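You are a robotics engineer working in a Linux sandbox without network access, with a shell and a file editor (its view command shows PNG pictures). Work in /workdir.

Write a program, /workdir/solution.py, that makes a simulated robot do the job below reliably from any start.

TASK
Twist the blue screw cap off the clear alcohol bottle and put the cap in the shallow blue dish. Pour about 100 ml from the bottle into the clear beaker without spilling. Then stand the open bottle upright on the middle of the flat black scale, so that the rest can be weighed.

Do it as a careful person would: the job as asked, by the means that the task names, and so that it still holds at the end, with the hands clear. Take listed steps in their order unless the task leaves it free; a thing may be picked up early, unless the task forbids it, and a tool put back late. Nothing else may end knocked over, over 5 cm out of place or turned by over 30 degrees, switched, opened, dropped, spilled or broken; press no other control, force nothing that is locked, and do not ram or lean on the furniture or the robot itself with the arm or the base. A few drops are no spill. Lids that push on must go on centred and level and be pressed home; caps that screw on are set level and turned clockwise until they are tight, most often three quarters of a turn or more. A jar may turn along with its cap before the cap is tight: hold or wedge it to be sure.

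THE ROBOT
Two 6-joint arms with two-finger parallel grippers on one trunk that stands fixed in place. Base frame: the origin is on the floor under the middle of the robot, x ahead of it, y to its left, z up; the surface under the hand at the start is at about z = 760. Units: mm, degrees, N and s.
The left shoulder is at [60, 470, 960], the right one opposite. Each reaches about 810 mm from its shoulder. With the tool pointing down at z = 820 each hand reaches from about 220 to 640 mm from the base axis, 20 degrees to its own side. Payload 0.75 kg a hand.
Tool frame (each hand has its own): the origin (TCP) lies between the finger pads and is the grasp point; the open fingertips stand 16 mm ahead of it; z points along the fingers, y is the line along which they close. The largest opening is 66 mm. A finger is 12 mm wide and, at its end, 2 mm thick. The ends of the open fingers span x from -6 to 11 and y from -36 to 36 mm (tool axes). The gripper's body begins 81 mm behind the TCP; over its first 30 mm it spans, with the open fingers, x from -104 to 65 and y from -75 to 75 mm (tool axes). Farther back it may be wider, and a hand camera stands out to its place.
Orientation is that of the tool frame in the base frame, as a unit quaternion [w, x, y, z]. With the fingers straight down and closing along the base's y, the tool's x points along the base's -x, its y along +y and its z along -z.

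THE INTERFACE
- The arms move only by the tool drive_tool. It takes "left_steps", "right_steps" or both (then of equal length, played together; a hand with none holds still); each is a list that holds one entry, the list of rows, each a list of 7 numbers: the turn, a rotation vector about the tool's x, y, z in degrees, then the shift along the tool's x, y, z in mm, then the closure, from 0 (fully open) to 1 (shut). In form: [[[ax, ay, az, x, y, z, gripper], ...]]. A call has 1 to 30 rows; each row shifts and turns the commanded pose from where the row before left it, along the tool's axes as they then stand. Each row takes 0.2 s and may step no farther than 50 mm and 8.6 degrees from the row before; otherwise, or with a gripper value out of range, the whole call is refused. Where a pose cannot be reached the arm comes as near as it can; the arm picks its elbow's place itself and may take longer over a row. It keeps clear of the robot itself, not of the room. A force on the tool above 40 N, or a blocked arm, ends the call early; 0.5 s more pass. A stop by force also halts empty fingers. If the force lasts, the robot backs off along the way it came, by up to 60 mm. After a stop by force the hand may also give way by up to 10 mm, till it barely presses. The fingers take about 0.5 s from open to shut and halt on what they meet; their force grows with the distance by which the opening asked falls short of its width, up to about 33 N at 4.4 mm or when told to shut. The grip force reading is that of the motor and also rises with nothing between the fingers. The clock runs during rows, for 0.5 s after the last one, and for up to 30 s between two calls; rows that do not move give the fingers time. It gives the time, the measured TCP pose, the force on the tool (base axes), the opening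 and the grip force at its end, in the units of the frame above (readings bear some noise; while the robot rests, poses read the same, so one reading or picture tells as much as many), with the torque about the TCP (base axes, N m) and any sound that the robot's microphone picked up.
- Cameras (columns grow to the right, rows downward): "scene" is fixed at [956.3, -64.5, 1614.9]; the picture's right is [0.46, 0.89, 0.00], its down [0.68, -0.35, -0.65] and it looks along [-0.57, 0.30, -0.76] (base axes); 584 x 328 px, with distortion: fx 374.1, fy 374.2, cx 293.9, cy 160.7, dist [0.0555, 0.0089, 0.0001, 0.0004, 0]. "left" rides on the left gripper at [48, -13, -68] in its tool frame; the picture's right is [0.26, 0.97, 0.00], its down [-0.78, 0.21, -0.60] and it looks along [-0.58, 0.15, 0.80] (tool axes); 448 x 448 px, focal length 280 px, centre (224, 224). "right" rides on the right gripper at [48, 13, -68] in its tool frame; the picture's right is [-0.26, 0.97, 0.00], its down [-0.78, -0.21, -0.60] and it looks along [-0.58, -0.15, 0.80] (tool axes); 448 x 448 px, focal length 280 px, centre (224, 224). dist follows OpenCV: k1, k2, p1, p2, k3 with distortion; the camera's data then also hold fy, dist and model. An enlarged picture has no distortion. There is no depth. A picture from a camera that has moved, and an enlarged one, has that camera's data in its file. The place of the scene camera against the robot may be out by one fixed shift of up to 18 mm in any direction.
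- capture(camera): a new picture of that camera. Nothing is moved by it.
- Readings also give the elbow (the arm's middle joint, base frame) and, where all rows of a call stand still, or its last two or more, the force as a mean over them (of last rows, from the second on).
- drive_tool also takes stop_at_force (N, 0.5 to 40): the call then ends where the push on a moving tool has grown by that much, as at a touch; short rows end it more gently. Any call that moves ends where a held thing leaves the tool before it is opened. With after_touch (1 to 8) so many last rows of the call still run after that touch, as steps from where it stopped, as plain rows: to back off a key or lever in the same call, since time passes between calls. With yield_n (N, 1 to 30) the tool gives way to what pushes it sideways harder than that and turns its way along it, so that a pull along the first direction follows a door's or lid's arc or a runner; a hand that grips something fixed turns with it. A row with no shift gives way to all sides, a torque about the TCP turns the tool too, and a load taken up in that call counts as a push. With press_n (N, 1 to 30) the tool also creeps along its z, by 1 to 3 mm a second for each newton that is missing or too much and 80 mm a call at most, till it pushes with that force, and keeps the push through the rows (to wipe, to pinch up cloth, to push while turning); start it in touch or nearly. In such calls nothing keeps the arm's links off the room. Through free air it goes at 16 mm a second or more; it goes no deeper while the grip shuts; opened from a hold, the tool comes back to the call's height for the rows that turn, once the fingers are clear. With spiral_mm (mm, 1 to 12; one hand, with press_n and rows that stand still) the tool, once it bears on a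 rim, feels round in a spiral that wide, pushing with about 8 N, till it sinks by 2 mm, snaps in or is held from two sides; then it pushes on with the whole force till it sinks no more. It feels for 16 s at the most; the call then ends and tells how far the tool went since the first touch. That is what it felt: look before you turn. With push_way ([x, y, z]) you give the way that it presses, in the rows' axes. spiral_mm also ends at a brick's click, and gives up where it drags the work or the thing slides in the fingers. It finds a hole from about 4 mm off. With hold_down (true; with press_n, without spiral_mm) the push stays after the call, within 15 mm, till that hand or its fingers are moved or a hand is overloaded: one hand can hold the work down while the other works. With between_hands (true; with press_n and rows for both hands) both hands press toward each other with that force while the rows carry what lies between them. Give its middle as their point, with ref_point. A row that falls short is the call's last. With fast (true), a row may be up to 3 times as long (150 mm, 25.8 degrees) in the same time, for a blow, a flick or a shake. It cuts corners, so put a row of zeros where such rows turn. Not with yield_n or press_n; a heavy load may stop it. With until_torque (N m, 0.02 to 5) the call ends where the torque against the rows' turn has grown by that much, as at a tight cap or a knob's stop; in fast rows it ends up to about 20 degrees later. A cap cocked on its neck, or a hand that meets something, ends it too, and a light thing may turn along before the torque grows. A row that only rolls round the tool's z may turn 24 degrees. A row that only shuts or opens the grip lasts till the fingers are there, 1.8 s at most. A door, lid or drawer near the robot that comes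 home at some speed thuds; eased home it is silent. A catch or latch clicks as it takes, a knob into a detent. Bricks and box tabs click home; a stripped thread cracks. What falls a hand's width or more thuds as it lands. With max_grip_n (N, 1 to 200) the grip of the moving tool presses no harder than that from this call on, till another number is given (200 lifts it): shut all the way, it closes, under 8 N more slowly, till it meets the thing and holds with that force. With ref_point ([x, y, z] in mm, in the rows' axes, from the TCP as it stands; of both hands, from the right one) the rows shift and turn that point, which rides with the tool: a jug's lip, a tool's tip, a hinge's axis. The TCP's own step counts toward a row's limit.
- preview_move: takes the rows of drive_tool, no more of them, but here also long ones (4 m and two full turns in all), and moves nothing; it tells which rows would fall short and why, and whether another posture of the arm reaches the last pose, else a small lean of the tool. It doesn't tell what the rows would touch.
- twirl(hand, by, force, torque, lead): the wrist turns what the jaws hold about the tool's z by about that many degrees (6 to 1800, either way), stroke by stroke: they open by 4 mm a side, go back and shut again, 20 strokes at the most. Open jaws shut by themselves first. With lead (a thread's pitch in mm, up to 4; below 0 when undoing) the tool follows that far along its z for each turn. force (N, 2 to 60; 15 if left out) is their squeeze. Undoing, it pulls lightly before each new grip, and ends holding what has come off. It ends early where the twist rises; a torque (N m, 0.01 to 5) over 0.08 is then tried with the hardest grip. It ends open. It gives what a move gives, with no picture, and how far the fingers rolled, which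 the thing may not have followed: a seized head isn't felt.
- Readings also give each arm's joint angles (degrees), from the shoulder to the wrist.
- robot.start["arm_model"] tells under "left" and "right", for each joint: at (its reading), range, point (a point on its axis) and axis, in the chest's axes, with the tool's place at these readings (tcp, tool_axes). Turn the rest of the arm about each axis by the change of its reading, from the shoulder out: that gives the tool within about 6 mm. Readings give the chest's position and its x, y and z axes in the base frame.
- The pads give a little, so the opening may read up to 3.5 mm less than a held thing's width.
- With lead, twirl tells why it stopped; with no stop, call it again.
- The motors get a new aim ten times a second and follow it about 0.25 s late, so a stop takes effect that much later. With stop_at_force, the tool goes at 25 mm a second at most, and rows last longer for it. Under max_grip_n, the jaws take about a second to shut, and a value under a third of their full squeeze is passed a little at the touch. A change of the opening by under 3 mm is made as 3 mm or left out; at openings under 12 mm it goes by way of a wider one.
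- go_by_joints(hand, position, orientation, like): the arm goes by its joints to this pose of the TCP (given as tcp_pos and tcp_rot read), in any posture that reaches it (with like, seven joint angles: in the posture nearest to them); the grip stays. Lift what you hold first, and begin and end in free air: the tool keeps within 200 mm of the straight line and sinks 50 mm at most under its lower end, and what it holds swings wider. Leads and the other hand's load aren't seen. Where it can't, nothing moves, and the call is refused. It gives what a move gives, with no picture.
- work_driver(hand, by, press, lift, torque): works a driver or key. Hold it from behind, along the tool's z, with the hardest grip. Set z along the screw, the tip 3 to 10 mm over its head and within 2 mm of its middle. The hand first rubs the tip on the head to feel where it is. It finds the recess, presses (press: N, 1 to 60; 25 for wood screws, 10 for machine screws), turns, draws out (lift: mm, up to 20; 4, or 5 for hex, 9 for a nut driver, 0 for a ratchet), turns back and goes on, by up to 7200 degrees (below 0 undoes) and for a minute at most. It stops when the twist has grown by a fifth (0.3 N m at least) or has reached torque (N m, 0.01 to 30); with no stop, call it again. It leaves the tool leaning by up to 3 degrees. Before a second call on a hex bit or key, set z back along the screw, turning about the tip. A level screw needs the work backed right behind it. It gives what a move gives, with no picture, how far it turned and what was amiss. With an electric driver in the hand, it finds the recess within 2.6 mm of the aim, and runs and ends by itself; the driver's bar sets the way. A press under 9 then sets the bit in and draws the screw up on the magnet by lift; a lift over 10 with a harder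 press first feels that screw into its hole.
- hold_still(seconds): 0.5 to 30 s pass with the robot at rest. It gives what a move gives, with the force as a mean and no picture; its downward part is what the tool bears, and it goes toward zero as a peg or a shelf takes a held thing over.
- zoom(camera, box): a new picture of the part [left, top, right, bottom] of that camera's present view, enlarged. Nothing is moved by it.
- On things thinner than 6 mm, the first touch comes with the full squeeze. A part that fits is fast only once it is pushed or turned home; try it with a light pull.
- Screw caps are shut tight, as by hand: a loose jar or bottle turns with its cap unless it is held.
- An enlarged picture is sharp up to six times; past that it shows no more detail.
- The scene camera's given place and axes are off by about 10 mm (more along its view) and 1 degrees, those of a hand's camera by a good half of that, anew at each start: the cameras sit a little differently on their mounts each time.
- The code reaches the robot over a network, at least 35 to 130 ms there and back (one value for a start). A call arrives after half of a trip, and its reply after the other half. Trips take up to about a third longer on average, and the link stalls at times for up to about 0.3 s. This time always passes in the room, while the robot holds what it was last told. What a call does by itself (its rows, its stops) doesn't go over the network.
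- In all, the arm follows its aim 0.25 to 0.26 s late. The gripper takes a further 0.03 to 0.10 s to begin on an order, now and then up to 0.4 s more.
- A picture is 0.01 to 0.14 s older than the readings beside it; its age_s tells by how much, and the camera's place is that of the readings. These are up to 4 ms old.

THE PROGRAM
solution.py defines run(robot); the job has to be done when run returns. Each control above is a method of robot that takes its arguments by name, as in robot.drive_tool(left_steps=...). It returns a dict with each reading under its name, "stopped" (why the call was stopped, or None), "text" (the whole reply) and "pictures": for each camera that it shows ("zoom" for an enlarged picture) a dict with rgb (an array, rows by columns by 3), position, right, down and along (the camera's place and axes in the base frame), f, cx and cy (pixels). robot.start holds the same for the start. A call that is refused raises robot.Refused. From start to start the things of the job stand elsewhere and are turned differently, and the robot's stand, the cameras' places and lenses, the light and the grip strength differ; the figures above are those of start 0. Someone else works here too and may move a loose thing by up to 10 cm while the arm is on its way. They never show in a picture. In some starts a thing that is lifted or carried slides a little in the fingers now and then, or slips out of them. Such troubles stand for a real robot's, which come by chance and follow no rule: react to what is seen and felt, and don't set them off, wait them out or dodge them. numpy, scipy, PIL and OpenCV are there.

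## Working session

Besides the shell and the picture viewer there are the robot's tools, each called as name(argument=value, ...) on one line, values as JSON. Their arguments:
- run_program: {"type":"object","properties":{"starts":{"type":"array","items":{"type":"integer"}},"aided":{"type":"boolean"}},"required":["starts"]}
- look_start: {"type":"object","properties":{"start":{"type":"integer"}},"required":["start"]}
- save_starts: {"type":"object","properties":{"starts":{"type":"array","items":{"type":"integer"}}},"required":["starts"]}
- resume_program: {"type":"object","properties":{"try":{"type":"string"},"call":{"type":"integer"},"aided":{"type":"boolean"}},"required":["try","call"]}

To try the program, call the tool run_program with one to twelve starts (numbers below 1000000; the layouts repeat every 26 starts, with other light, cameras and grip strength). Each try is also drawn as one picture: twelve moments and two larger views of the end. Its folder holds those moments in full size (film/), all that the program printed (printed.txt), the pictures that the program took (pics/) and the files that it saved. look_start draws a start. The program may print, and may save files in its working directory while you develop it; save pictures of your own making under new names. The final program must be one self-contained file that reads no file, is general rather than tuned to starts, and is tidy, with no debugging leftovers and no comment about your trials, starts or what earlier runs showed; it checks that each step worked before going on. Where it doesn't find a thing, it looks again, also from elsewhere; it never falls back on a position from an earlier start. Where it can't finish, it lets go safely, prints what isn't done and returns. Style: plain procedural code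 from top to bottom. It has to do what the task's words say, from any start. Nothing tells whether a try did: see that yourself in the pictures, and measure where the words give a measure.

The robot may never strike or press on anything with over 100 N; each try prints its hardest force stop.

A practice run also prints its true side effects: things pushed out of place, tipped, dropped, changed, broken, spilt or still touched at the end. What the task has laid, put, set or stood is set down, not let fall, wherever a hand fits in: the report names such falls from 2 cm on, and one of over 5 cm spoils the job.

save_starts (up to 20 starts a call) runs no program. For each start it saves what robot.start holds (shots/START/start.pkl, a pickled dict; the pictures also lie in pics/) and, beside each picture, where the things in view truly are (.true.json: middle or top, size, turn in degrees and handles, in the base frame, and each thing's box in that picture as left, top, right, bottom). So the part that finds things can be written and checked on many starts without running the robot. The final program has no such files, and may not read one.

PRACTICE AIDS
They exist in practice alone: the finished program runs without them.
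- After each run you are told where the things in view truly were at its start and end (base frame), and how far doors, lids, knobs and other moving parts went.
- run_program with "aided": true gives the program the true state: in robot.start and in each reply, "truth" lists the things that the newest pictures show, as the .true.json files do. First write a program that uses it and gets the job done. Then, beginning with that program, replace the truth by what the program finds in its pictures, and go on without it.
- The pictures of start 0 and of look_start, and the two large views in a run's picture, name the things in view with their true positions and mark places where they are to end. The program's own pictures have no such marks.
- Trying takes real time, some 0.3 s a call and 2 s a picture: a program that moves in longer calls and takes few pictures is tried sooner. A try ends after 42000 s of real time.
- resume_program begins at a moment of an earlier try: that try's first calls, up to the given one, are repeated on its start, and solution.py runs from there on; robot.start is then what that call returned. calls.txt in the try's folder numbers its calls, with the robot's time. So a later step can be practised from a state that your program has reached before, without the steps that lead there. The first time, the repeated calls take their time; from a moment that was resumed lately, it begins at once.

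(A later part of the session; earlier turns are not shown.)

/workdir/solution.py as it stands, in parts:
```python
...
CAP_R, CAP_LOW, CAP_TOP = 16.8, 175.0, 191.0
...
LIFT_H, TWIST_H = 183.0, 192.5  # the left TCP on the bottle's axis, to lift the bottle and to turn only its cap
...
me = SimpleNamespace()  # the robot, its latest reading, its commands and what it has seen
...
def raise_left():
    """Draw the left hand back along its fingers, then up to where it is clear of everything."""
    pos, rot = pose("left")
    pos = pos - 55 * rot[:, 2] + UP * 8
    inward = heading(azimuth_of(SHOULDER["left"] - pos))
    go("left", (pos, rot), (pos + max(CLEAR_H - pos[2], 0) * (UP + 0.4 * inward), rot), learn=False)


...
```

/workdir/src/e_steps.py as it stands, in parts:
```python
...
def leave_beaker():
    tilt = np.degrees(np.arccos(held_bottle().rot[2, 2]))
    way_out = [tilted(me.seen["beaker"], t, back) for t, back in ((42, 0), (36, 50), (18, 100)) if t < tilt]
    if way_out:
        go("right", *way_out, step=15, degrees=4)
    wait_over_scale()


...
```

```bash
cd /workdir && cat src/e_steps.py src/f_run.py
```

```text
# ---------------------------------------------------------------- taking the bottle

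def on_axis(thing, height):
    return thing.pos + height * thing.rot[:, 2]


def aligned(thing, rot):
    """An orientation that is meant for an upright thing, leaned as the thing is seen to lean."""
    return swing(UP, thing.rot[:, 2]) @ rot


def close_in(thing, outline, height, rot, standoffs):
    """Steer the left hand along its fingers onto the cap, looking on the way, and shut it at `height`."""
    for standoff in standoffs:
        reach("left", on_axis(thing, height) - standoff * rot[:, 2], rot, within=1.5 + standoff / 10)
        thing = look(picture("left"), outline, thing, 7 + 0.3 * standoff, enough=0.55)
    reach("left", on_axis(thing, height), rot)
    set_grip("left", 1)
    if not holds("left"):
        raise Trouble("the left hand missed the cap")
    return thing


def pinch_cap(thing, outline, height):
    """Take the cap from as steeply above as the left hand reaches."""
    azimuth, above = azimuth_of(thing.pos - SHOULDER["left"]), on_axis(thing, height + 60)
    pitch = next((p for p in range(90, 45, -5) if reachable("left", above, pointing(azimuth, p), 45)), 45)
    return close_in(thing, outline, height, aligned(thing, pointing(azimuth, pitch)), (50, 22, 0))


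def take_by_cap():
    pinch_cap(find("bottle"), cap_outline, LIFT_H)
    me.pickup, me.loaded = pose("left"), "left"


def carry_to_meeting():
    (start, rot), pos = me.pickup, pose("left")[0]
    azimuth, meeting = azimuth_of(start - SHOULDER["left"]), MEETING + UP * (start[2] - TABLE)
    path = [(meeting, turn(UP * (azimuth_of(meeting - SHOULDER["left"]) - azimuth)) @ rot)]
    if pos[2] < start[2] + 20:
        reach("left", pos + UP * 30, rot, within=5, step=12)
    if gap(pos, start) < 20:
        path.insert(0, (start - 15 * heading(azimuth) + UP * (meeting[2] - start[2]), rot))
    go("left", *path, step=15)


def grip_body(bottle, outline):
    """The body is wider than the jaws: they pass round the shoulder, slide down and hold it behind their tips."""
    azimuth, seen_by_left = azimuth_of(bottle.pos - SHOULDER["right"]), bottle
    jump("right", on_axis(bottle, 165) - 190 * heading(azimuth), pointing(azimuth, 20))
    for height, ahead, pitch, wide, lean in ((85, -135, 24, 50, 4), (148, -65, 10, 15, 3),
                                             (155, -15, 4, 10, 0.5), (153, GRIP_DEPTH, 4, 8, 0.5)):
        rot = aligned(bottle, pointing(azimuth, pitch))
        reach("right", on_axis(bottle, height) + ahead * rot[:, 2], rot, within=1 + abs(ahead) / 15)
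        seen = locate(picture("right"), outline, bottle.pos, bottle.rot, wide, 0.7 * wide, lean)
        if seen.match > 0.42:
            bottle = seen
        elif ahead < -BODY_R:
            raise Trouble("the right hand does not see the bottle")
    reach("right", on_axis(bottle, 148) + GRIP_DEPTH * rot[:, 2], rot, within=1)
    reach("right", on_axis(bottle, GRIP_H) + GRIP_DEPTH * rot[:, 2], rot, within=3, tries=2, step=6)
    set_grip("right", 1)
    if not holds("right"):
        raise Trouble("the right hand missed the bottle")
    me.held = pose("right")[1].T @ aligned(bottle, turn(UP * azimuth))
    me.shift = held_point() - on_axis(seen_by_left, GRIP_H)
    me.loaded = "right"
    go("right", pose("right"), learn=False)


def hand_over():
    carry_to_meeting()
    grip_body(Sighting(pose("left")[0] - UP * LIFT_H, LEVEL, 1), bottle_outline)
    set_grip("left", 0)
    raise_left()


def take_open_bottle():
    bottle = find("open bottle")
    grip_body(bottle, open_outline)
    reach("right", *upright_at(bottle.pos + UP * 45, bottle), within=6, step=12)
    wait_over_scale()


def held_point():
    pos, rot = pose("right")
    return pos - GRIP_DEPTH * rot[:, 2]


def held_bottle():
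    """Where the left camera is to expect the bottle in the right hand."""
    rot = pose("right")[1] @ me.held
    return Sighting(held_point() - me.shift - GRIP_H * rot[:, 2], rot, 1)


def see_held_bottle(outline, wide):
    """Measure the held bottle with the left camera, which takes up both arms' errors and any sliding in the jaws."""
    pic = picture("left", on_axis(held_bottle(), 115), 90 + wide)
    before = held_bottle()
    bottle = look(pic, outline, before, wide, 3, enough=0.35)
    me.held = pose("right")[1].T @ swing(before.rot[:, 2], bottle.rot[:, 2]) @ before.rot
    me.shift = held_point() - on_axis(bottle, GRIP_H)
    return held_bottle()


def holding(foot, axes):
    """The right tool's pose that brings the bottle to this pose."""
    rot = axes @ me.held.T
    return foot + GRIP_H * axes[:, 2] + me.shift + GRIP_DEPTH * rot[:, 2], rot


def upright_at(foot, ground):
    return holding(foot, aligned(ground, turn(UP * azimuth_of(foot - SHOULDER["right"]))))


def pan_of(scale, height=0.0):
    return scale.pos + scale.rot @ [PAN_SHIFT, 0, SCALE_H + height]


def wait_over_scale():
    reach("right", *upright_at(pan_of(me.seen["scale"], 36), me.seen["scale"]), within=6, step=15)


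# ---------------------------------------------------------------- the cap

def capped(bottle):
    """Whether the bottle's top is blue, as seen from above."""
    pic = picture("left", on_axis(bottle, CAP_TOP), 40)
    top = np.array([on_axis(bottle, CAP_TOP - 4) + 7 * heading(angle) for angle in range(0, 360, 30)])
    return np.median(sample(pic["navy"], project(pic, top)[None])) > 18


def look_at_held_bottle(outline):
    bottle = held_bottle()
    go("left", viewpoint(on_axis(bottle, 150), azimuth_of(bottle.pos - SHOULDER["left"]), 58, 210))
    return see_held_bottle(outline, 25)


def unscrew():
    """A short stroke loosens the cap and a long one frees it, so the fingers need not let go of a free cap."""
    bottle = look_at_held_bottle(bottle_outline)
    if not capped(bottle):
        return me.done.add("uncap")
    along_axis = aligned(bottle, pointing(azimuth_of(bottle.pos - SHOULDER["left"]), 90))
    bottle = close_in(bottle, cap_outline, TWIST_H, along_axis, (45, 20, 0))
    roll_left(-1, PITCH)
    for _ in range(3):
        set_grip("left", 0)
        roll_left(2)
        bottle = look(picture("left"), cap_outline, bottle, 14, enough=0.4)
        bottle = close_in(bottle, cap_outline, TWIST_H, pose("left")[1], ())
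        roll_left(-2, PITCH)
        pos, rot = pose("left")
        apart = pos[2] - held_point()[2]
        go("left", (pos - 20 * rot[:, 2], rot), step=5, learn=False)
        if not holds("left"):
            raise Trouble("the left hand lost the cap")
        if pose("left")[0][2] - held_point()[2] > apart + 9:
            me.done.add("uncap")
            reach("left", pos - 45 * rot[:, 2], rot, within=6)
            return wait_over_scale()
        go("left", (pos, rot), step=5, learn=False)
    raise Trouble("the cap does not come loose")


def pick_up_cap():
    if holds("right"):
        bottle = held_bottle()
        go("right", upright_at(bottle.pos + UP * (ASIDE - bottle.pos), me.seen["scale"]),
           upright_at(ASIDE, me.seen["scale"]), step=15)
    pinch_cap(find("cap"), loose_cap_outline, TWIST_H - CAP_LOW)
    raise_left()


def over_dish(dish):
    """Where the left tool lets go of the cap. It comes in low from the near side, below what overhangs the dish."""
    azimuth = azimuth_of(dish.pos - SHOULDER["left"])
    for pitch, inset in [(p, 12) for p in range(55, 30, -5)] + [(35, i) for i in range(15, 45, 5)]:
        rot = aligned(dish, pointing(azimuth, pitch))
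        lowest = (TWIST_H - CAP_LOW) * np.sin(np.radians(pitch)) + CAP_R * np.cos(np.radians(pitch))
        pos = on_axis(dish, DISH_FLOOR + lowest + inset / 4) - 12 * heading(0) - inset * heading(azimuth)
        if reachable("left", pos, rot, spare=5):
            return pos, rot
    raise Trouble("the dish is out of the left hand's reach")


def place_cap():
    dish = find("dish")
    for standoff, wide in ((150, 25), (70, 12), (25, 8)):
        pos, rot = over_dish(dish)
        reach("left", pos - standoff * rot[:, 2] + UP * standoff / 5, rot, within=standoff / 8)
        dish = look(picture("left"), dish_outline, dish, wide, 2)
    reach("left", *over_dish(dish), within=2.5, tries=2, step=8)
    set_grip("left", 0.25)
    pos, rot = pose("left")
    reach("left", pos + UP * 16 - 3 * rot[:, 2], rot, within=5, step=5)
    raise_left()
    set_grip("left", 0)
    check_cap()


def check_cap():
    """The cap shows as a dark blue patch in the pale dish, whichever way up it lies."""
    dish = find("dish")
    pic = picture("left", on_axis(dish, 12), 80)
    grid = np.array([[x, y, 12] for x in range(-50, 51, 2) for y in range(-50, 51, 2) if np.hypot(x, y) < 50])
    navy = sample(pic["navy"], project(pic, grid @ dish.rot.T + dish.pos)[None])
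    if np.mean(navy > np.median(navy) + 14) < 0.04:
        raise Trouble("the cap is not in the dish")
    me.done.add("cap")


# ---------------------------------------------------------------- pouring

def tilted(beaker, tilt, back=0.0):
    """The right tool's pose for the bottle tilted over the beaker, its lip as low as its foot and the rim allow."""
    ground = aligned(beaker, turn(UP * POUR_WAY))
    axes = ground @ turn([0, tilt, 0])
    lip_over_foot = MOUTH_H * np.cos(np.radians(tilt)) + (BODY_R - MOUTH_R) * np.sin(np.radians(tilt))
    lip = beaker.pos + ground @ [-14 - back, 0, max(BEAKER_H + 24, lip_over_foot + 36) + 0.25 * back]
    return holding(lip - axes @ [MOUTH_R, 0, MOUTH_H], axes @ turn(UP * 70))


def watch(beaker):
    """Put the left camera where it sees the beaker and the pouring bottle from the side."""
    target = on_axis(beaker, BEAKER_H) - 50 * heading(POUR_WAY)
    for more in range(14):
        pos, rot = viewpoint(target, -72 + 2 * more, 27, 235 + 9 * more)
        if reachable("left", pos, rot, spare=10):
            return go("left", (pos, rot))
    raise Trouble("the left hand can't get near enough to watch the beaker")


def see_beaker(beaker, wide, enough=0.55):
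    me.seen["beaker"] = look(picture("left", on_axis(beaker, 50), 135), beaker_outline, beaker, wide, 2, enough)
    return me.seen["beaker"]


def far_wall(beaker):
    """A new picture of the beaker's far wall, unrolled: one row for each of LEVELS."""
    pic = picture("left", on_axis(beaker, 45), 75)
    away = azimuth_of(beaker.rot.T @ (beaker.pos - pic["position"]))
    ring = np.array([(BEAKER_R - 0.9) * heading(away + angle) for angle in range(-54, 55, 2)])
    points = (ring + LEVELS[:, None, None] * UP) @ beaker.rot.T + beaker.pos
    return sample(pic["rgb"].astype(np.float32), project(pic, points))


def volume_in(beaker, empty):
    """Above the liquid, the wall between the drops still looks as it did when empty; below, none of it does."""
    wall, dry = far_wall(beaker), LEVELS > 40
    gain = np.median(wall[..., 1] / (empty[..., 1] + 1), axis=1)  # exposure and shadows, row by row
    gain = np.clip(gain, np.median(gain[dry]) - 0.05, np.median(gain[dry]) + 0.05)[:, None, None]
    change = cv2.GaussianBlur(np.minimum(wall, 255 * gain) - np.minimum(empty * gain, 255), (0, 0), 1.5)
    least = np.percentile(np.linalg.norm(change, axis=2), 20, axis=1)
    wet = np.clip(least / (2 * np.percentile(least[dry], 30) + 1.5) - 1, -0.4, 0.8)
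    depth = LEVELS[np.argmax(np.cumsum(wet))] - BEAKER_FLOOR
    return ML_PER_MM * depth if depth > 3 else 0.0


def run_in(beaker, empty, tilt, flow):
    """Tip the bottle on for a thin, steady stream until, with what is still to run, there is enough. Gives the tilt."""
    readings = []
    for _ in range(120):
        volume = volume_in(beaker, empty)
        if volume > 0:
            readings.append((me.reading["time"], volume))
            times, volumes = np.array(readings[-3:]).T
            if len(readings) > 1:
                flow = np.clip(np.polyfit(times - times[-1], volumes, 1)[0], 0, 24)
            volume = np.mean(volumes + flow * (times[-1] - times))
        if tilt > 100 or volume + 0.7 * flow >= WANTED_ML:
            break
        if volume == 0 or flow < min(11, (WANTED_ML - volume) / 3):
            tilt += 1.3 if readings else 2.5
            go("right", tilted(beaker, tilt), settle=False)
        else:
            me.reading = me.robot.hold_still(seconds=0.5)
    return tilt


def pour():
    beaker = find("beaker")
    watch(beaker)
    beaker = see_beaker(beaker, 30)
    go("right", tilted(beaker, 18, 100), tilted(beaker, 36, 50), step=15, degrees=4)
    see_held_bottle(open_outline, 40)
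    for tilt in (42, DRY_TILT):
        go("right", tilted(beaker, tilt), step=10, degrees=3)
        see_held_bottle(open_outline, 12)
    beaker = see_beaker(beaker, 12)
    reach("right", *tilted(beaker, DRY_TILT), within=3, step=10)
    empty, tilt = far_wall(beaker), DRY_TILT
    for portion in range(4):
        go("right", tilted(beaker, tilt), step=15, degrees=4, settle=False)
        tilt = run_in(beaker, empty, tilt, flow=0 if portion else 15) - 3
        go("right", tilted(beaker, tilt - 12), tilted(beaker, DRY_TILT), degrees=7.5)
        me.reading = me.robot.hold_still(seconds=1.5)
        volume = volume_in(beaker, empty)
        if volume > 0.9 * WANTED_ML:
            break
    else:
        raise Trouble(f"only about {volume:.0f} ml came into the beaker")
    print(f"About {volume:.0f} ml are in the beaker.")
    me.done.add("pour")
    leave_beaker()
    raise_left()


def leave_beaker():
    tilt = np.degrees(np.arccos(held_bottle().rot[2, 2]))
    way_out = [tilted(me.seen["beaker"], t, back) for t, back in ((42, 0), (36, 50), (18, 100)) if t < tilt]
    if way_out:
        go("right", *way_out, step=15, degrees=4)
    wait_over_scale()


# ---------------------------------------------------------------- the scale

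def stand_on_scale():
    scale = find("scale")
    for height, wide in ((36, 30), (15, 12)):
        see_held_bottle(open_outline, wide)
        reach("right", *upright_at(pan_of(scale, height), scale), within=2.5, tries=2, step=12)
    scale = look(picture("left", on_axis(scale, SCALE_H), 200), scale_outline, scale, 8, 0.3)
    see_held_bottle(open_outline, 10)
    set_down("right", *upright_at(pan_of(scale, 5), scale))
    withdraw_right()
    me.seen["open bottle"] = Sighting(pan_of(scale), scale.rot, 1)
    check_bottle()


def check_bottle():
    scale = find("scale")
    bottle = spot("left", "open bottle", pan_of(scale), 40)
    if bottle.match < 0.5 or gap(bottle.pos, pan_of(scale)) > 22:
        raise Trouble("the bottle does not stand on the middle of the scale")
    me.done.add("scale")


# ---------------------------------------------------------------- the job

GOALS = {"find": "find the bottle, the dish, the beaker and the scale", "uncap": "twist the cap off",
         "cap": "put the cap in the dish", "pour": "pour 100 ml into the beaker",
         "scale": "stand the bottle on the scale"}


def next_step():
    """What is to be done now, given what is done and what the hands hold."""
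    if "find" not in me.done:
        return survey
    if "uncap" not in me.done:
        return unscrew if holds("right") else hand_over if holds("left") else take_by_cap
    if "cap" not in me.done:
        return place_cap if holds("left") else pick_up_cap
    if not holds("right"):
        return take_open_bottle
    return stand_on_scale if "pour" in me.done else pour


def back_off():
    """After a mishap: keep hold of what is carried, bring the bottle upright and take the hands away."""
    for hand in SHOULDER:
        go(hand, pose(hand), learn=False)
    if me.loaded and not holds(me.loaded):
        me.loaded = None
    if not holds("right"):
        withdraw_right()
    elif "uncap" in me.done:
        leave_beaker()
    if me.loaded != "left":
        if not (holds("left") and "uncap" in me.done):
            set_grip("left", 0)
        raise_left()
    for hand in SHOULDER:
        if holds(hand):
            jump(hand, *me.aim[hand])


def let_go():
    """Set down what the hands still hold: the left one where the bottle first stood, the right one on the scale."""
    if holds("left"):
        pos, rot = me.pickup
        go("left", (pos + UP * 75, rot), step=15)
        pos = pos + UP * (12 if me.loaded == "left" else 12 + TWIST_H - CAP_LOW - LIFT_H)
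        go("left", (pos, rot), step=15)
        set_down("left", pos, rot)
        raise_left()
    if holds("right"):
        wait_over_scale()
        set_down("right", *upright_at(pan_of(me.seen["scale"], 15), me.seen["scale"]))
        withdraw_right()


def attempt(step):
    try:
        step()
        return True
    except (Trouble, me.robot.Refused) as trouble:
        print(f"{step.__name__}: {trouble}")
        return False


def run(robot):
    me.robot, me.reading, me.loaded = robot, robot.start, None
    me.aim = {hand: pose(hand) for hand in SHOULDER}
    me.closure = {hand: 0 for hand in SHOULDER}
    me.slack = {hand: SLACK.copy() for hand in SHOULDER}
    me.held, me.shift, me.ground = pointing(0, 0).T, np.zeros(3), LEVEL
    me.view, me.mount_error, me.seen, me.done = {}, {}, {}, set()
    note_cameras(robot.start["pictures"])

    mishaps = []
    while len(me.done) < len(GOALS):
        step = next_step()
        if attempt(step):
            continue
        mishaps.append(step)
        attempt(back_off) or attempt(back_off)
        if mishaps.count(step) > 3:
            attempt(let_go) or attempt(let_go)
            print("Not done:", "; ".join(text for goal, text in GOALS.items() if goal not in me.done))
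            return
    park("left")
    print("Done.")
```

```bash
cd /workdir && cat src/c_vision.py src/d_look.py
```

```text
# ---------------------------------------------------------------- finding outlines in pictures

def project(pic, points):
    d = np.asarray(points, float) - pic["position"]
    depth = np.maximum(d @ pic["along"], 1.0)
    return np.stack([pic["f"] * (d @ pic["right"]) / depth + pic["cx"] - 0.5,
                     pic["f"] * (d @ pic["down"]) / depth + pic["cy"] - 0.5], -1)


def sample(image, pixels):
    flat = np.asarray(pixels, np.float32).reshape(-1, pixels.shape[-2], 2)
    values = cv2.remap(image, flat, None, cv2.INTER_LINEAR, borderMode=cv2.BORDER_REPLICATE)
    return values.reshape(pixels.shape[:-1] + image.shape[2:])


def in_view(pic, pixels):
    """Which pixels are inside the picture and not behind the hand's own fingers."""
    return sample(pic["free"], pixels) > 0.9


def finger_corners(side, opening):
    """Along the outer and the inner edge of a finger, from its root to its tip and back."""
    corners = np.array([[13.52, 12.71, -10], [8.2, 1.93, 16], [-1.6, 0, 16], [-14.64, 3.54, -20]])
    return (corners + [0, opening / 2, 0]) * [1, side, 1]


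def prepare(pic):
    """Add the colour channels that the outlines are searched in."""
    pic = dict(pic, **{k: np.asarray(pic[k], float) for k in ("position", "right", "down", "along")})
    red, green, blue = cv2.split(cv2.GaussianBlur(pic["rgb"].astype(np.float32), (0, 0), 0.8))
    grey = (red + green + blue) / 3
    broad = cv2.medianBlur(np.ascontiguousarray(pic["rgb"], np.uint8), 9).astype(np.float32)
    fine = 58 * np.linalg.norm(cv2.merge([red, green, blue]) - broad, axis=2) / (broad.mean(2) + 20)
    pic.update(grey=grey, blue=blue - green, navy=100 * (blue - green) / (green + 40), pale=blue,
               tint=np.abs(green - red), glass=cv2.GaussianBlur(4 * np.sqrt(fine), (0, 0), 1.2),
               free=np.zeros_like(grey))
    pic["free"][2:-2, 2:-2] = 1
    return pic


def mask(pic, corners):
    """Leave out the part of the picture that a convex body covers."""
    hull = cv2.convexHull(project(pic, corners).astype(np.int32))
    cv2.fillConvexPoly(pic["free"], hull, 0)
    cv2.polylines(pic["free"], [hull], True, 0, int(pic["f"] / 35))


def mask_hand(pic, hand):
    pos, rot = pose(hand)
    for side in (-1, 1):
        a, b, c, d = finger_corners(side, width(hand))
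        mask(pic, np.array([b + 2.2 * (a - b), b, c, c + 2.5 * (d - c), a + [-25, 40 * side, -60]]) @ rot.T + pos)
    if hand == "left" and holds(hand):
        cap = [CAP_R * heading(a) + UP * (TWIST_H - h) for a in range(0, 360, 20) for h in (CAP_LOW - 2, CAP_TOP)]
        mask(pic, np.array(cap) @ rot.T + pos)


# An outline is a list of strokes (points, tangents, normals, channel) in a thing's own frame, as seen
# from `eye`. The channel grows along the normal; "~grey" may go either way, "glass" is a thin streak.

def arc(eye, radius, height, part, brighter, channel, count=24):
    facing = np.arctan2(eye[1], eye[0])
    half = np.arccos(min(radius / max(gap(eye, 0), 1e-6), 1))
    first, last = {"front": (-0.88 * half, 0.88 * half), "back": (half + 0.1, 2 * np.pi - half - 0.1),
                   "all": (0, 2 * np.pi * (1 - 1 / count))}[part]
    angle = facing + np.linspace(first, last, count)
    out = np.stack([np.cos(angle), np.sin(angle), 0 * angle], 1)
    normal = {"in": -out, "up": 0 * out + UP, "down": 0 * out - UP}[brighter]
    return [(radius * out + height * UP, np.cross(UP, out), normal, channel)] if last - first > 0.5 else []


def segment(a, b, normal, channel, count):
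    a, b = np.asarray(a, float), np.asarray(b, float)
    return [(np.linspace(a, b, count), np.tile(unit(b - a), (count, 1)), np.tile(normal, (count, 1)), channel)]


def flanks(eye, radius, low, high, channel, count):
    strokes = []
    for side in (-1, 1) if gap(eye, 0) > 1.05 * radius else ():
        out = heading(azimuth_of(eye) + side * np.degrees(np.arccos(radius / gap(eye, 0))))
        strokes += segment(radius * out + low * UP, radius * out + high * UP, -out, channel, count)
    return strokes


def finger_outline(eye):
    strokes = []
    for side in (-1, 1):
        a, b, c, d = finger_corners(side, OPENING)
        for p, q, normal, count in ((b, a, [1, 0.3 * side, 0.3], 20), (b - [0, 1.88 * side, 0], c, [0, -side, 0.3], 8),
                                    (c, d, [0, -side, 0], 20)):
            strokes += segment(p + 0.12 * (q - p), p + 0.88 * (q - p), normal, "grey", count)
    return strokes


def cap_outline(eye):
    top, ring = ("back", "front") if eye[2] > CAP_TOP else ("front", "back")
    return (flanks(eye, CAP_R, CAP_LOW + 2, CAP_TOP - 2, "blue", 8) + arc(eye, RING_R, RING_H, ring, "in", "blue")
            + arc(eye, CAP_R - 0.35, CAP_TOP, top, "in" if top == "back" else "down", "blue", 30))


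def loose_cap_outline(eye):
    height = CAP_TOP - CAP_LOW
    return (flanks(eye, CAP_R, 2, height - 2, "navy", 6) + arc(eye, CAP_R, 0.5, "front", "in", "navy")
            + arc(eye, CAP_R - 0.35, height, "back", "in", "navy"))


def label_outline(eye):
    return (arc(eye, BODY_R, BAND_HIGH, "front", "down", "blue") + arc(eye, BODY_R, BAND_LOW, "front", "up", "blue")
            + flanks(eye, BODY_R, BAND_LOW + 2, BAND_HIGH - 2, "blue", 6)
            + arc(eye, BODY_R, LABEL_LOW, "front", "up", "grey", 12)
            + flanks(eye, BODY_R, LABEL_LOW + 4, BAND_LOW - 4, "~grey", 8))


def bottle_outline(eye):
    return cap_outline(eye) + label_outline(eye)


def open_outline(eye):
    return arc(eye, RING_R, RING_H, "all", "in", "blue", 36) + label_outline(eye)


def dish_outline(eye):
    return arc(eye, DISH_R, DISH_H, "all", "in", "pale", 72)


def beaker_outline(eye):
    """The rim with its spout, whose far side shows only from steeply above, the wall and the foot."""
    angle = np.linspace(-np.pi, np.pi, 72, endpoint=False)
    out = np.stack([np.cos(angle), np.sin(angle), 0 * angle], 1)
    rim = out * (RIM_R + SPOUT * np.maximum(1 - np.abs(angle) / 0.42, 0))[:, None] + BEAKER_H * UP
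    shows = (out @ heading(azimuth_of(eye)) > -0.45) | (eye[2] - BEAKER_H > 0.75 * gap(eye, 0))
    return ([(rim[shows], (np.roll(rim, -1, 0) - np.roll(rim, 1, 0))[shows], out[shows], "glass")]
            + flanks(eye, BEAKER_R, 5, BEAKER_H - 12, "glass", 16)
            + arc(eye, BEAKER_R, 1.8, "front", "in", "glass", 16))


def scale_outline(eye):
    strokes = []
    for out, half, across in ((LEVEL[0], SCALE_LONG / 2, SCALE_WIDE / 2), (LEVEL[1], SCALE_WIDE / 2, SCALE_LONG / 2)):
        for side in (out, -out):
            middle = half * side + UP * (SCALE_H - 1)
            way = np.cross(UP, side) * (across - 16)
            strokes += segment(middle - way, middle + way, side, "tint", 24)
    for x, inward in ((DISPLAY_NEAR, LEVEL[0]), (DISPLAY_FAR, -LEVEL[0])):
        strokes += segment([x, -DISPLAY_HALF + 3, SCALE_H], [x, DISPLAY_HALF - 3, SCALE_H], inward, "grey", 20)
    for y in (-DISPLAY_HALF, DISPLAY_HALF):
        strokes += segment([DISPLAY_NEAR + 3, y, SCALE_H], [DISPLAY_FAR - 3, y, SCALE_H], [0, -y, 0], "grey", 10)
    return strokes


def strokes_in_picture(pic, outline, pos, rot):
    """The outline's points, their pixels, the normals in the picture and each point's channel."""
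    strokes = outline(rot.T @ (pic["position"] - pos))
    points, tangents, normals = (np.vstack([s[i] for s in strokes]) for i in range(3))
    pixels, ahead, aside = (project(pic, p @ rot.T + pos) for p in (points, points + tangents, points + normals))
    across = (ahead - pixels)[:, ::-1] * [-1, 1]
    across /= np.linalg.norm(across, axis=1, keepdims=True) + 1e-9
    across *= np.where((across * (aside - pixels)).sum(1) < 0, -1, 1)[:, None]
    return points, pixels, across, np.concatenate([[s[3]] * len(s[0]) for s in strokes])


def nearest_edges(pic, channel, pixels, across, span):
    """How far along each normal the clearest edge within `span` lies, and how strong it is."""
    steps = np.arange(-span, span + 0.01, 0.5)
    at = pixels[:, None] + steps[:, None] * across[:, None]
    image, half = pic[channel.strip("~")], 0.5 * across[:, None]
    if channel == "glass":
        strength = sample(image, at) - (sample(image, at + 9 * half) + sample(image, at - 9 * half)) / 2
        strength = cv2.blur(strength, (1, 3)) * 1.5
    else:
        strength = sample(image, at + half) - sample(image, at - half)
    strength = np.abs(strength) if channel[0] == "~" else strength
    peak = np.clip(np.argmax(strength * (1 - 0.4 * (steps / span) ** 2), 1), 1, len(steps) - 2)
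    a, b, c = (strength[np.arange(len(peak)), peak + i] for i in (-1, 0, 1))
    return steps[peak] + 0.5 * np.clip((a - c) / (2 * np.minimum(a - 2 * b + c, -1e-6)), -1, 1), b


def fit(pic, outline, pos, rot, span, shift_by, lean):
    """Move and lean the outline onto the picture's edges; "match" is the share of its seen points that lie on one."""
    pivot = np.vstack([s[0] for s in outline(rot.T @ (pic["position"] - pos))]).mean(0)

    def placed(x):
        leaned = rot @ turn(x[3:])
        return pos + rot @ pivot + x[:3] - leaned @ pivot, leaned

    x = np.zeros(6)
    for reach in (span, 0.6 * span, max(0.35 * span, 3), 2):
        points, pixels, across, channels = strokes_in_picture(pic, outline, *placed(x))
        shift, strength = np.zeros((2, len(points)))
        for channel in set(channels):
            some = channels == channel
            shift[some], strength[some] = nearest_edges(pic, channel, pixels[some], across[some], reach)
        seen = in_view(pic, pixels)
        found = seen & (strength > 2)
        edges = pixels + shift[:, None] * across

        def misses(x):
            p, r = placed(x)
            return ((project(pic, points @ r.T + p) - edges) * across).sum(1)[found]

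        def cost(x, soft=max(reach / 5, 0.5)):
            miss = misses(x)
            return np.r_[miss / (1 + (miss / soft) ** 2) ** 0.4, x[:3] / shift_by, x[3:5] / lean, x[5] / 30]

        x = least_squares(cost, x).x
    hits = np.abs(misses(x)) < np.where(channels[found] == "glass", 1.5, 1.0)
    return Sighting(*placed(x), hits.sum() / max(seen.sum(), 0.6 * len(seen)))


def edge_map(pic, channel, blur):
    """Gradients of a channel, softly cut off so that faint and strong edges count nearly alike."""
    image = cv2.GaussianBlur(pic[channel.strip("~")], (0, 0), blur)
    if channel == "glass":
        peak = image - cv2.GaussianBlur(image, (0, 0), 3 * blur)
        return peak / np.hypot(peak, 1) * pic["free"]
    slope = np.dstack([cv2.Sobel(image, cv2.CV_32F, 1, 0), cv2.Sobel(image, cv2.CV_32F, 0, 1)]) * blur / 8
    return slope / np.sqrt((slope ** 2).sum(2, keepdims=True) + 2.0 ** 2) * pic["free"][..., None]


def locate(pic, outline, pos, rot=LEVEL, wide=30.0, deep=30.0, lean=4.0, turns=((0, 0, 0),), standing=False):
    """Search a thing within `wide` (along the table if `standing`) and `deep` along the line of sight, and fit it."""
    middle = np.vstack([s[0] for s in outline(rot.T @ (pic["position"] - pos))]).mean(0)
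    sight = pos + rot @ middle - pic["position"]
    pixel = np.linalg.norm(sight) / pic["f"]
    step = max(2.5 * pixel, wide / 28)
    side = np.arange(-wide, wide + step / 2, step)
    shifts = np.stack(np.meshgrid(side, side, np.linspace(-deep, deep, 3 if standing else 5)), -1).reshape(-1, 3)
    shifts = shifts @ np.vstack([(LEVEL if standing else swing(UP, unit(sight)).T)[:2], unit(sight)])
    tried = [(pos + rot @ (UP - turn(t)[:, 2]) * middle[2], rot @ turn(t)) for t in turns]
    maps, scores = {}, np.zeros((len(tried), len(shifts)))
    for score, (foot, axes) in zip(scores, tried):
        points, _, across, channels = strokes_in_picture(pic, outline, foot, axes)
        for channel in set(channels):
            some = np.flatnonzero(channels == channel)[::2]
            if channel not in maps:
                maps[channel] = edge_map(pic, channel, 0.6 * step / pixel)
            value = sample(maps[channel], project(pic, points[some] @ axes.T + foot + shifts[:, None]))
            value = value if channel == "glass" else (value * across[some]).sum(2)
            score += (np.abs(value) - 0.3 if channel[0] == "~" else value).sum(1)
    fits = []
    while len(fits) < 4 or (len(fits) < 10 and max(f.match for f in fits) < 0.5):
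        i, j = np.unravel_index(np.argmax(scores), scores.shape)
        fits.append(fit(pic, outline, tried[i][0] + shifts[j], tried[i][1], 3.5 * step / pixel, deep / 2, lean))
        scores[:, np.linalg.norm(shifts - shifts[j], axis=1) < 4 * step] = -np.inf
    return max(fits, key=lambda f: f.match)


# ---------------------------------------------------------------- looking

# For each thing: its outline, the height to look at, half its size, the turns to try, the match that counts
THINGS = {"bottle": (bottle_outline, 130, 90, (0,), 0.55),
          "open bottle": (open_outline, 115, 90, (0,), 0.5),
          "cap": (loose_cap_outline, 8, 25, (0,), 0.75),
          "dish": (dish_outline, DISH_H, 70, (0,), 0.65),
          "beaker": (beaker_outline, 55, 60, range(0, 360, 30), 0.68),
          "scale": (scale_outline, SCALE_H, 140, range(0, 360, 10), 0.6)}
TILES = [np.array([x, y, TABLE]) for y in (0, -200, 200) for x in (570, 370)]


def carrier(camera):
    return pose(camera) if camera in SHOULDER else (np.zeros(3), LEVEL)


def note_cameras(pictures):
    """Keep each camera's geometry relative to what carries it."""
    for camera, pic in pictures.items():
        pos, rot = carrier(camera)
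        axes = {k: rot.T @ pic[k] for k in ("right", "down", "along")}
        me.view[camera] = dict(pic, position=rot.T @ (pic["position"] - pos), **axes)


def picture(camera, centre=None, half=0.0):
    """A new picture; given a centre, it is enlarged to `half` mm around that point."""
    if centre is None:
        pic = prepare(me.robot.capture(camera=camera)["pictures"][camera])
    else:
        view, (pos, rot) = me.view[camera], carrier(camera)
        centre, size = rot.T @ (centre - pos), np.array(view["rgb"].shape[1::-1])
        span = int(np.clip(view["f"] * half / np.linalg.norm(centre - view["position"]), size[1] / 12, size[1] / 2))
        middle = np.clip(project(view, centre), span, size - span).astype(int)
        box = np.r_[middle - span, middle + span].tolist()
        pic = prepare(me.robot.zoom(camera=camera, box=box)["pictures"]["zoom"])
    if camera in me.mount_error:
        pic["position"] = pic["position"] + pose(camera)[1] @ me.mount_error[camera]
        mask_hand(pic, camera)
    return pic


def calibrate(hand):
    """Learn from its own open fingers, seen against the room, where a hand's camera truly sits."""
    for azimuth, pitch in ((0, 28), (15, 20), (-15, 35), (30, 28)):
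        park(hand, azimuth * MIRROR[hand], pitch)
        pic = picture(hand)
        pos, rot = pose(hand)
        fingers = locate(pic, finger_outline, pos, rot, wide=25, deep=18, lean=0.01)
        if fingers.match > 0.9:
            me.mount_error[hand] = rot.T @ (pos - fingers.pos)
            me.view[hand]["position"] = rot.T @ (pic["position"] - fingers.pos)
            return
    raise Trouble(f"the {hand} camera does not see its fingers")


def look(pic, outline, before, wide, lean=0.05, enough=0.5):
    """See a thing again, near to where it was. A wide search, as after a long move, is widened and tries leans too."""
    leans = range(-10, 11, 5) if wide > 20 and lean > 1 else (0,)
    turns = [(x, y, 0) for x in leans for y in leans]
    for span in (wide, wide + 35) if wide > 20 else (wide,):
        seen = locate(pic, outline, before.pos, before.rot, span, 0.7 * span, lean, turns)
        if seen.match > enough:
            return seen
    raise Trouble(f"the {outline.__name__.removesuffix('_outline')} is no longer where it was seen")


def viewpoint(target, azimuth, pitch, distance):
    """The left tool's pose for looking at `target` in this direction and from this far."""
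    frame = pointing(azimuth, pitch)
    rot = frame @ swing(unit(PAST_CAP if holds("left") else PAST_FINGERS), UP)
    return target - distance * frame[:, 2] - rot @ me.view["left"]["position"], rot


def look_from_above(target):
    azimuth = azimuth_of(target - SHOULDER["left"])
    for pitch in range(55, 15, -3):
        pos, rot = viewpoint(target, azimuth, pitch, (LOOKOUT_H - target[2]) / np.sin(np.radians(pitch)))
        if reachable("left", pos, rot, spare=20):
            return jump("left", pos, rot)
    raise Trouble("the left hand can't reach a place to look from")


def spot(camera, name, near, wide):
    """Search one picture for a thing that stands on the table."""
    outline, height, half, yaws, _ = THINGS[name]
    pic, turns = picture(camera, near + UP * height, half + wide), [UP * yaw for yaw in yaws]
    ground, lean = (LEVEL, 0.5) if camera == "scene" else (me.ground, 2)
    seen = locate(pic, outline, near, ground, wide, 25, lean, turns, standing=True)
    if abs(seen.pos[2] - TABLE) > 55 or seen.rot[2, 2] < 0.975:
        return Sighting(near, LEVEL, 0)
    if camera == "scene":
        sight = seen.pos - pic["position"]
        seen = seen._replace(pos=seen.pos - sight * (seen.pos[2] - TABLE) / sight[2])
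    if name == "beaker" and gap(seen.pos, (held_bottle() if holds("right") else me.seen["bottle"]).pos) < 50:
        return Sighting(near, LEVEL, 0)  # the bottle is just as wide and as clear
    return seen


def hints(name):
    """Places to look for a thing: where it was, where the fixed camera sees it, then all over the table."""
    if name in me.seen:
        yield me.seen[name].pos, 60
        yield me.seen[name].pos, 115
    for seen in sorted((spot("scene", name, tile, 115) for tile in TILES), key=lambda s: -s.match)[:2]:
        if seen.match > 0.5:
            yield seen.pos, 60
    for tile in TILES:
        yield tile, 115


def find(name):
    """Bring the left camera over a thing and see it from there."""
    _, height, _, _, enough = THINGS[name]
    for near, wide in hints(name):
        look_from_above(near + UP * height)
        seen = spot("left", name, near, wide)
        if seen.match > 0.7 * enough and gap(seen.pos, near) > 45:
            look_from_above(seen.pos + UP * height)
            seen = spot("left", name, seen.pos, 30)
        if seen.match > enough:
            me.seen[name], me.ground = seen, swing(UP, seen.rot[:, 2])
            return seen
    raise Trouble(f"the {name} is not to be seen")


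def survey():
    for hand in ("right", "left"):
        if hand not in me.mount_error:
            calibrate(hand)
    for name in ("bottle", "dish", "beaker", "scale"):
        find(name)
    me.done.add("find")
```

```bash
cd /workdir && cat mk2.sh dev/hook.py dev/inj.py lg.sh sm.sh; ls runs | tail -8
```

```text
cat src/*.py "$@" > solution.py


# dev hooks
import pickle, inspect
np.set_printoptions(precision=1, suppress=True, linewidth=200)
DEV = SimpleNamespace(n=0, truth={}, verbose=True)
def _ri(v): return np.round(np.asarray(v)).astype(int)
class _Robot:
    def __init__(s, r): s.r = r; s.start = r.start; s.Refused = r.Refused; s.calls = 0
    def __getattr__(s, k):
        def f(**kw):
            s.calls += 1
            r = getattr(s.r, k)(**kw)
            if r.get("pictures"):
                for t in r.get("truth") or []: DEV.truth[t["name"]] = t
            elif r.get("truth"):
                for t in r["truth"]: DEV.truth[t["name"]] = t
            extra = [l for l in r["text"].split("\n") if not l.startswith(("left_", "right_", "time", "chest")) and "joints allow" not in l]
            extra = [l for l in extra if not l.startswith(("stops so far", "stopped in"))]
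            if extra and not r.get("pictures"): print("   TEXT", extra)
            return r
        return f
def tru():
    return " ".join(f"{n[:4]}{_ri(t['centre'])}/{t['tilt']}" for n in ("alcohol bottle", "lid") for t in [DEV.truth.get(n)] if t)
def _who(): return next((f.function for f in inspect.stack(0)[2:] if f.function not in ("go", "jump", "set_grip", "reach", "look", "spot", "<genexpr>", "hints")), "")
_locate, _go, _jump, _set_grip = locate, go, jump, set_grip
def overlay(pic, items):
    im = pic["rgb"].copy(); m = pic["free"] < 0.5; im[m] = im[m] // 2 + np.array([40, 0, 40], np.uint8)
    for o, f in items:
        for u, v in strokes_in_picture(pic, o, f.pos, f.rot)[1]:
            if abs(u) < 2000 and abs(v) < 2000: cv2.circle(im, (int(u + .5), int(v + .5)), 1, (0, 255, 0) if f.match > .55 else (255, 0, 0), -1)
    return im
def locate(pic, outline, pos, *a, **k):
    f = _locate(pic, outline, pos, *a, **k)
    if pic["grey"].shape[1] == 448 or f.match > .5:
        DEV.n += 1; cv2.imwrite(f"fit_{DEV.n:02d}_{outline.__name__[:-8]}.jpg", overlay(pic, [(outline, f)])[:, :, ::-1])
        if pic["grey"].shape[1] == 448: pickle.dump(({k: pic[k] for k in ("position", "right", "down", "along", "f", "cx", "cy")}, me.robot.calls, pic["free"] > .5, outline.__name__, pos, a, k, tuple(f), _who()), open(f"see_{DEV.n:02d}.pkl", "wb"))
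        print(f"#{me.robot.calls} see {DEV.n} {_who()} {outline.__name__[:-8]} m={f.match:.2f} pos={_ri(f.pos)} d={f.pos - pos} lean={f.rot[:2, 2] * 57.3}")
    return f
def _say(tag, hand, target):
    p, R = pose(hand); r = me.reading
    print(f"#{me.robot.calls} {tag} {_who()} t={r['time']:.0f} {hand[0]} {_ri(p)} miss={_ri(p - target[0])} {np.linalg.norm(turn_of(R @ target[1].T)):.1f} F={_ri(r[hand + '_force'])} w={width(hand):.1f} {tru()}")
def go(hand, *path, **k):
    try: _go(hand, *path, **k)
    finally: _say("go", hand, path[-1])
def jump(hand, pos, rot, **k):
    try: _jump(hand, pos, rot, **k)
    finally: _say("jump", hand, (pos, rot))
def set_grip(hand, c):
    _set_grip(hand, c); _say(f"grip{c}", hand, pose(hand))
def dump(tag, **extra):
    pickle.dump((me.robot.calls, {k: (v if k != "seen" else {n: tuple(s) for n, s in v.items()}) for k, v in vars(me).items() if k not in ("robot", "reading", "view")} | {"view": {c: dict(v, rgb=np.zeros(v["rgb"].shape[:2] + (0,))) for c, v in me.view.items()}}, {k: tuple(v) for k, v in extra.items()}), open(f"state_{tag}.pkl", "wb"))
    print("STATE", tag, me.robot.calls)

import sys as _sys
_print = print
def print(*a, **k):
    with open("log.txt", "a") as f: _print(*a, **k, file=f)
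def restore(robot, blob):
    import base64
    n, st, extra = pickle.loads(base64.b64decode(blob))
    me.robot = _Robot(robot); me.robot.calls = n
    for k, v in st.items(): setattr(me, k, v)
    me.seen = {k: Sighting(*v) for k, v in me.seen.items()}; me.reading = robot.start
    return {k: Sighting(*v) for k, v in extra.items()}

_volume_in, _far_wall, _attempt, _run, _picture = volume_in, far_wall, attempt, run, picture
DEV.walls = []
def far_wall(beaker):
    w = _far_wall(beaker); DEV.walls.append((me.reading["time"], w.astype(np.uint8))); return w
def volume_in(beaker, empty):
    v = _volume_in(beaker, empty); print(f"#{me.robot.calls} vol t={me.reading['time']:.2f} {v:.0f}"); return v
def attempt(step):
    print("STEP", step.__name__); dump(f"{me.robot.calls:03d}_{step.__name__}")
    ok = _attempt(step)
    if not ok: _print("MISHAP", step.__name__, me.robot.calls); print("MISHAP")
    if step is pour: pickle.dump(DEV.walls, open("walls.pkl", "wb"))
    if ok and step is stand_on_scale:
        s = me.seen["scale"]; cv2.imwrite("display.jpg", picture("left", s.pos + s.rot @ [-85, 0, 18], 50)["rgb"][:, :, ::-1])
    return ok
def run(robot):
    if "BLOB" not in globals(): return _run(_Robot(robot))
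    restore(robot, BLOB); fails = 0
    while len(me.done) < len(GOALS) and fails < 3:
        if not attempt(next_step()): fails += 1; attempt(back_off)

# injected troubles, chosen by the bottle's place
def drop(hand):
    me.closure[hand] = 0; drive(hand, [me.aim[hand]] * 2); me.closure[hand] = 1; drive(hand, [me.aim[hand]] * 4)
    print("INJECTED drop", hand, tru()); raise Trouble("injected drop")
DEV.once = set()
def once(tag):
    first = tag not in DEV.once; DEV.once.add(tag); return first
_carry, _place = carry_to_meeting, place_cap
def carry_to_meeting():
    if once("b"):
        pos, rot = pose("left"); reach("left", pos + UP * 35, rot, within=5, step=12); drop("left")
    _carry()
def place_cap():
    if once("c"):
        if DEV.truth["lab beaker"]["centre"][0] > 560: find("dish")
        drop("left")
    _place()
#!/bin/sh
# usage: lg.sh rundir [grep pattern]
cut -c1-160 $1/log.txt | sed 's/go go/go/; s/set_grip//; s/jump jump/jump/' | grep -E "${2:-.}"
#!/bin/sh
# usage: sm.sh runNumber : one summary line per start
for d in $(ls -d runs/$1_start* | sort -V); do echo "== $d $(grep -E 'About|Done|Not done|^[a-z_]+: ' $d/log.txt | cut -c1-110 | tr '\n' ';') vol $(grep ' vol ' $d/log.txt | awk '$4>0{printf "%s ",$4}')"; done
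041_start121
041_start122
041_start123
041_start124
042_start118
042_start119
042_start122
042_start123
```

```bash
cd /workdir && rm -rf src_bak4 && cp -r src src_bak4 && python3 - <<'E'
p='src/e_steps.py'; s=open(p).read()
s=s.replace('''loose_cap_outline, TWIST_H - CAP_LOW)
    raise_left()''','''loose_cap_outline, TWIST_H - CAP_LOW + 3)
    raise_left()''')
open(p,'w').write(s)
p='src/f_run.py'; s=open(p).read()
s=s.replace('''    elif "uncap" in me.done:
        leave_beaker()''','''    elif "cap" in me.done:
        leave_beaker()''')
open(p,'w').write(s)
E
sh mk2.sh dev/hook.py; python3 -c "import ast;ast.parse(open('solution.py').read())"; awk 'length>120' src/*.py; grep -n "def tru" -A2 dev/hook.py
```

```text
23:def tru():
24-    return " ".join(f"{n[:4]}{_ri(t['centre'])}/{t['tilt']}" for n in ("alcohol bottle", "lid") for t in [DEV.truth.get(n)] if t)
25-def _who(): return next((f.function for f in inspect.stack(0)[2:] if f.function not in ("go", "jump", "set_grip", "reach", "look", "spot", "<genexpr>", "hints")), "")
```

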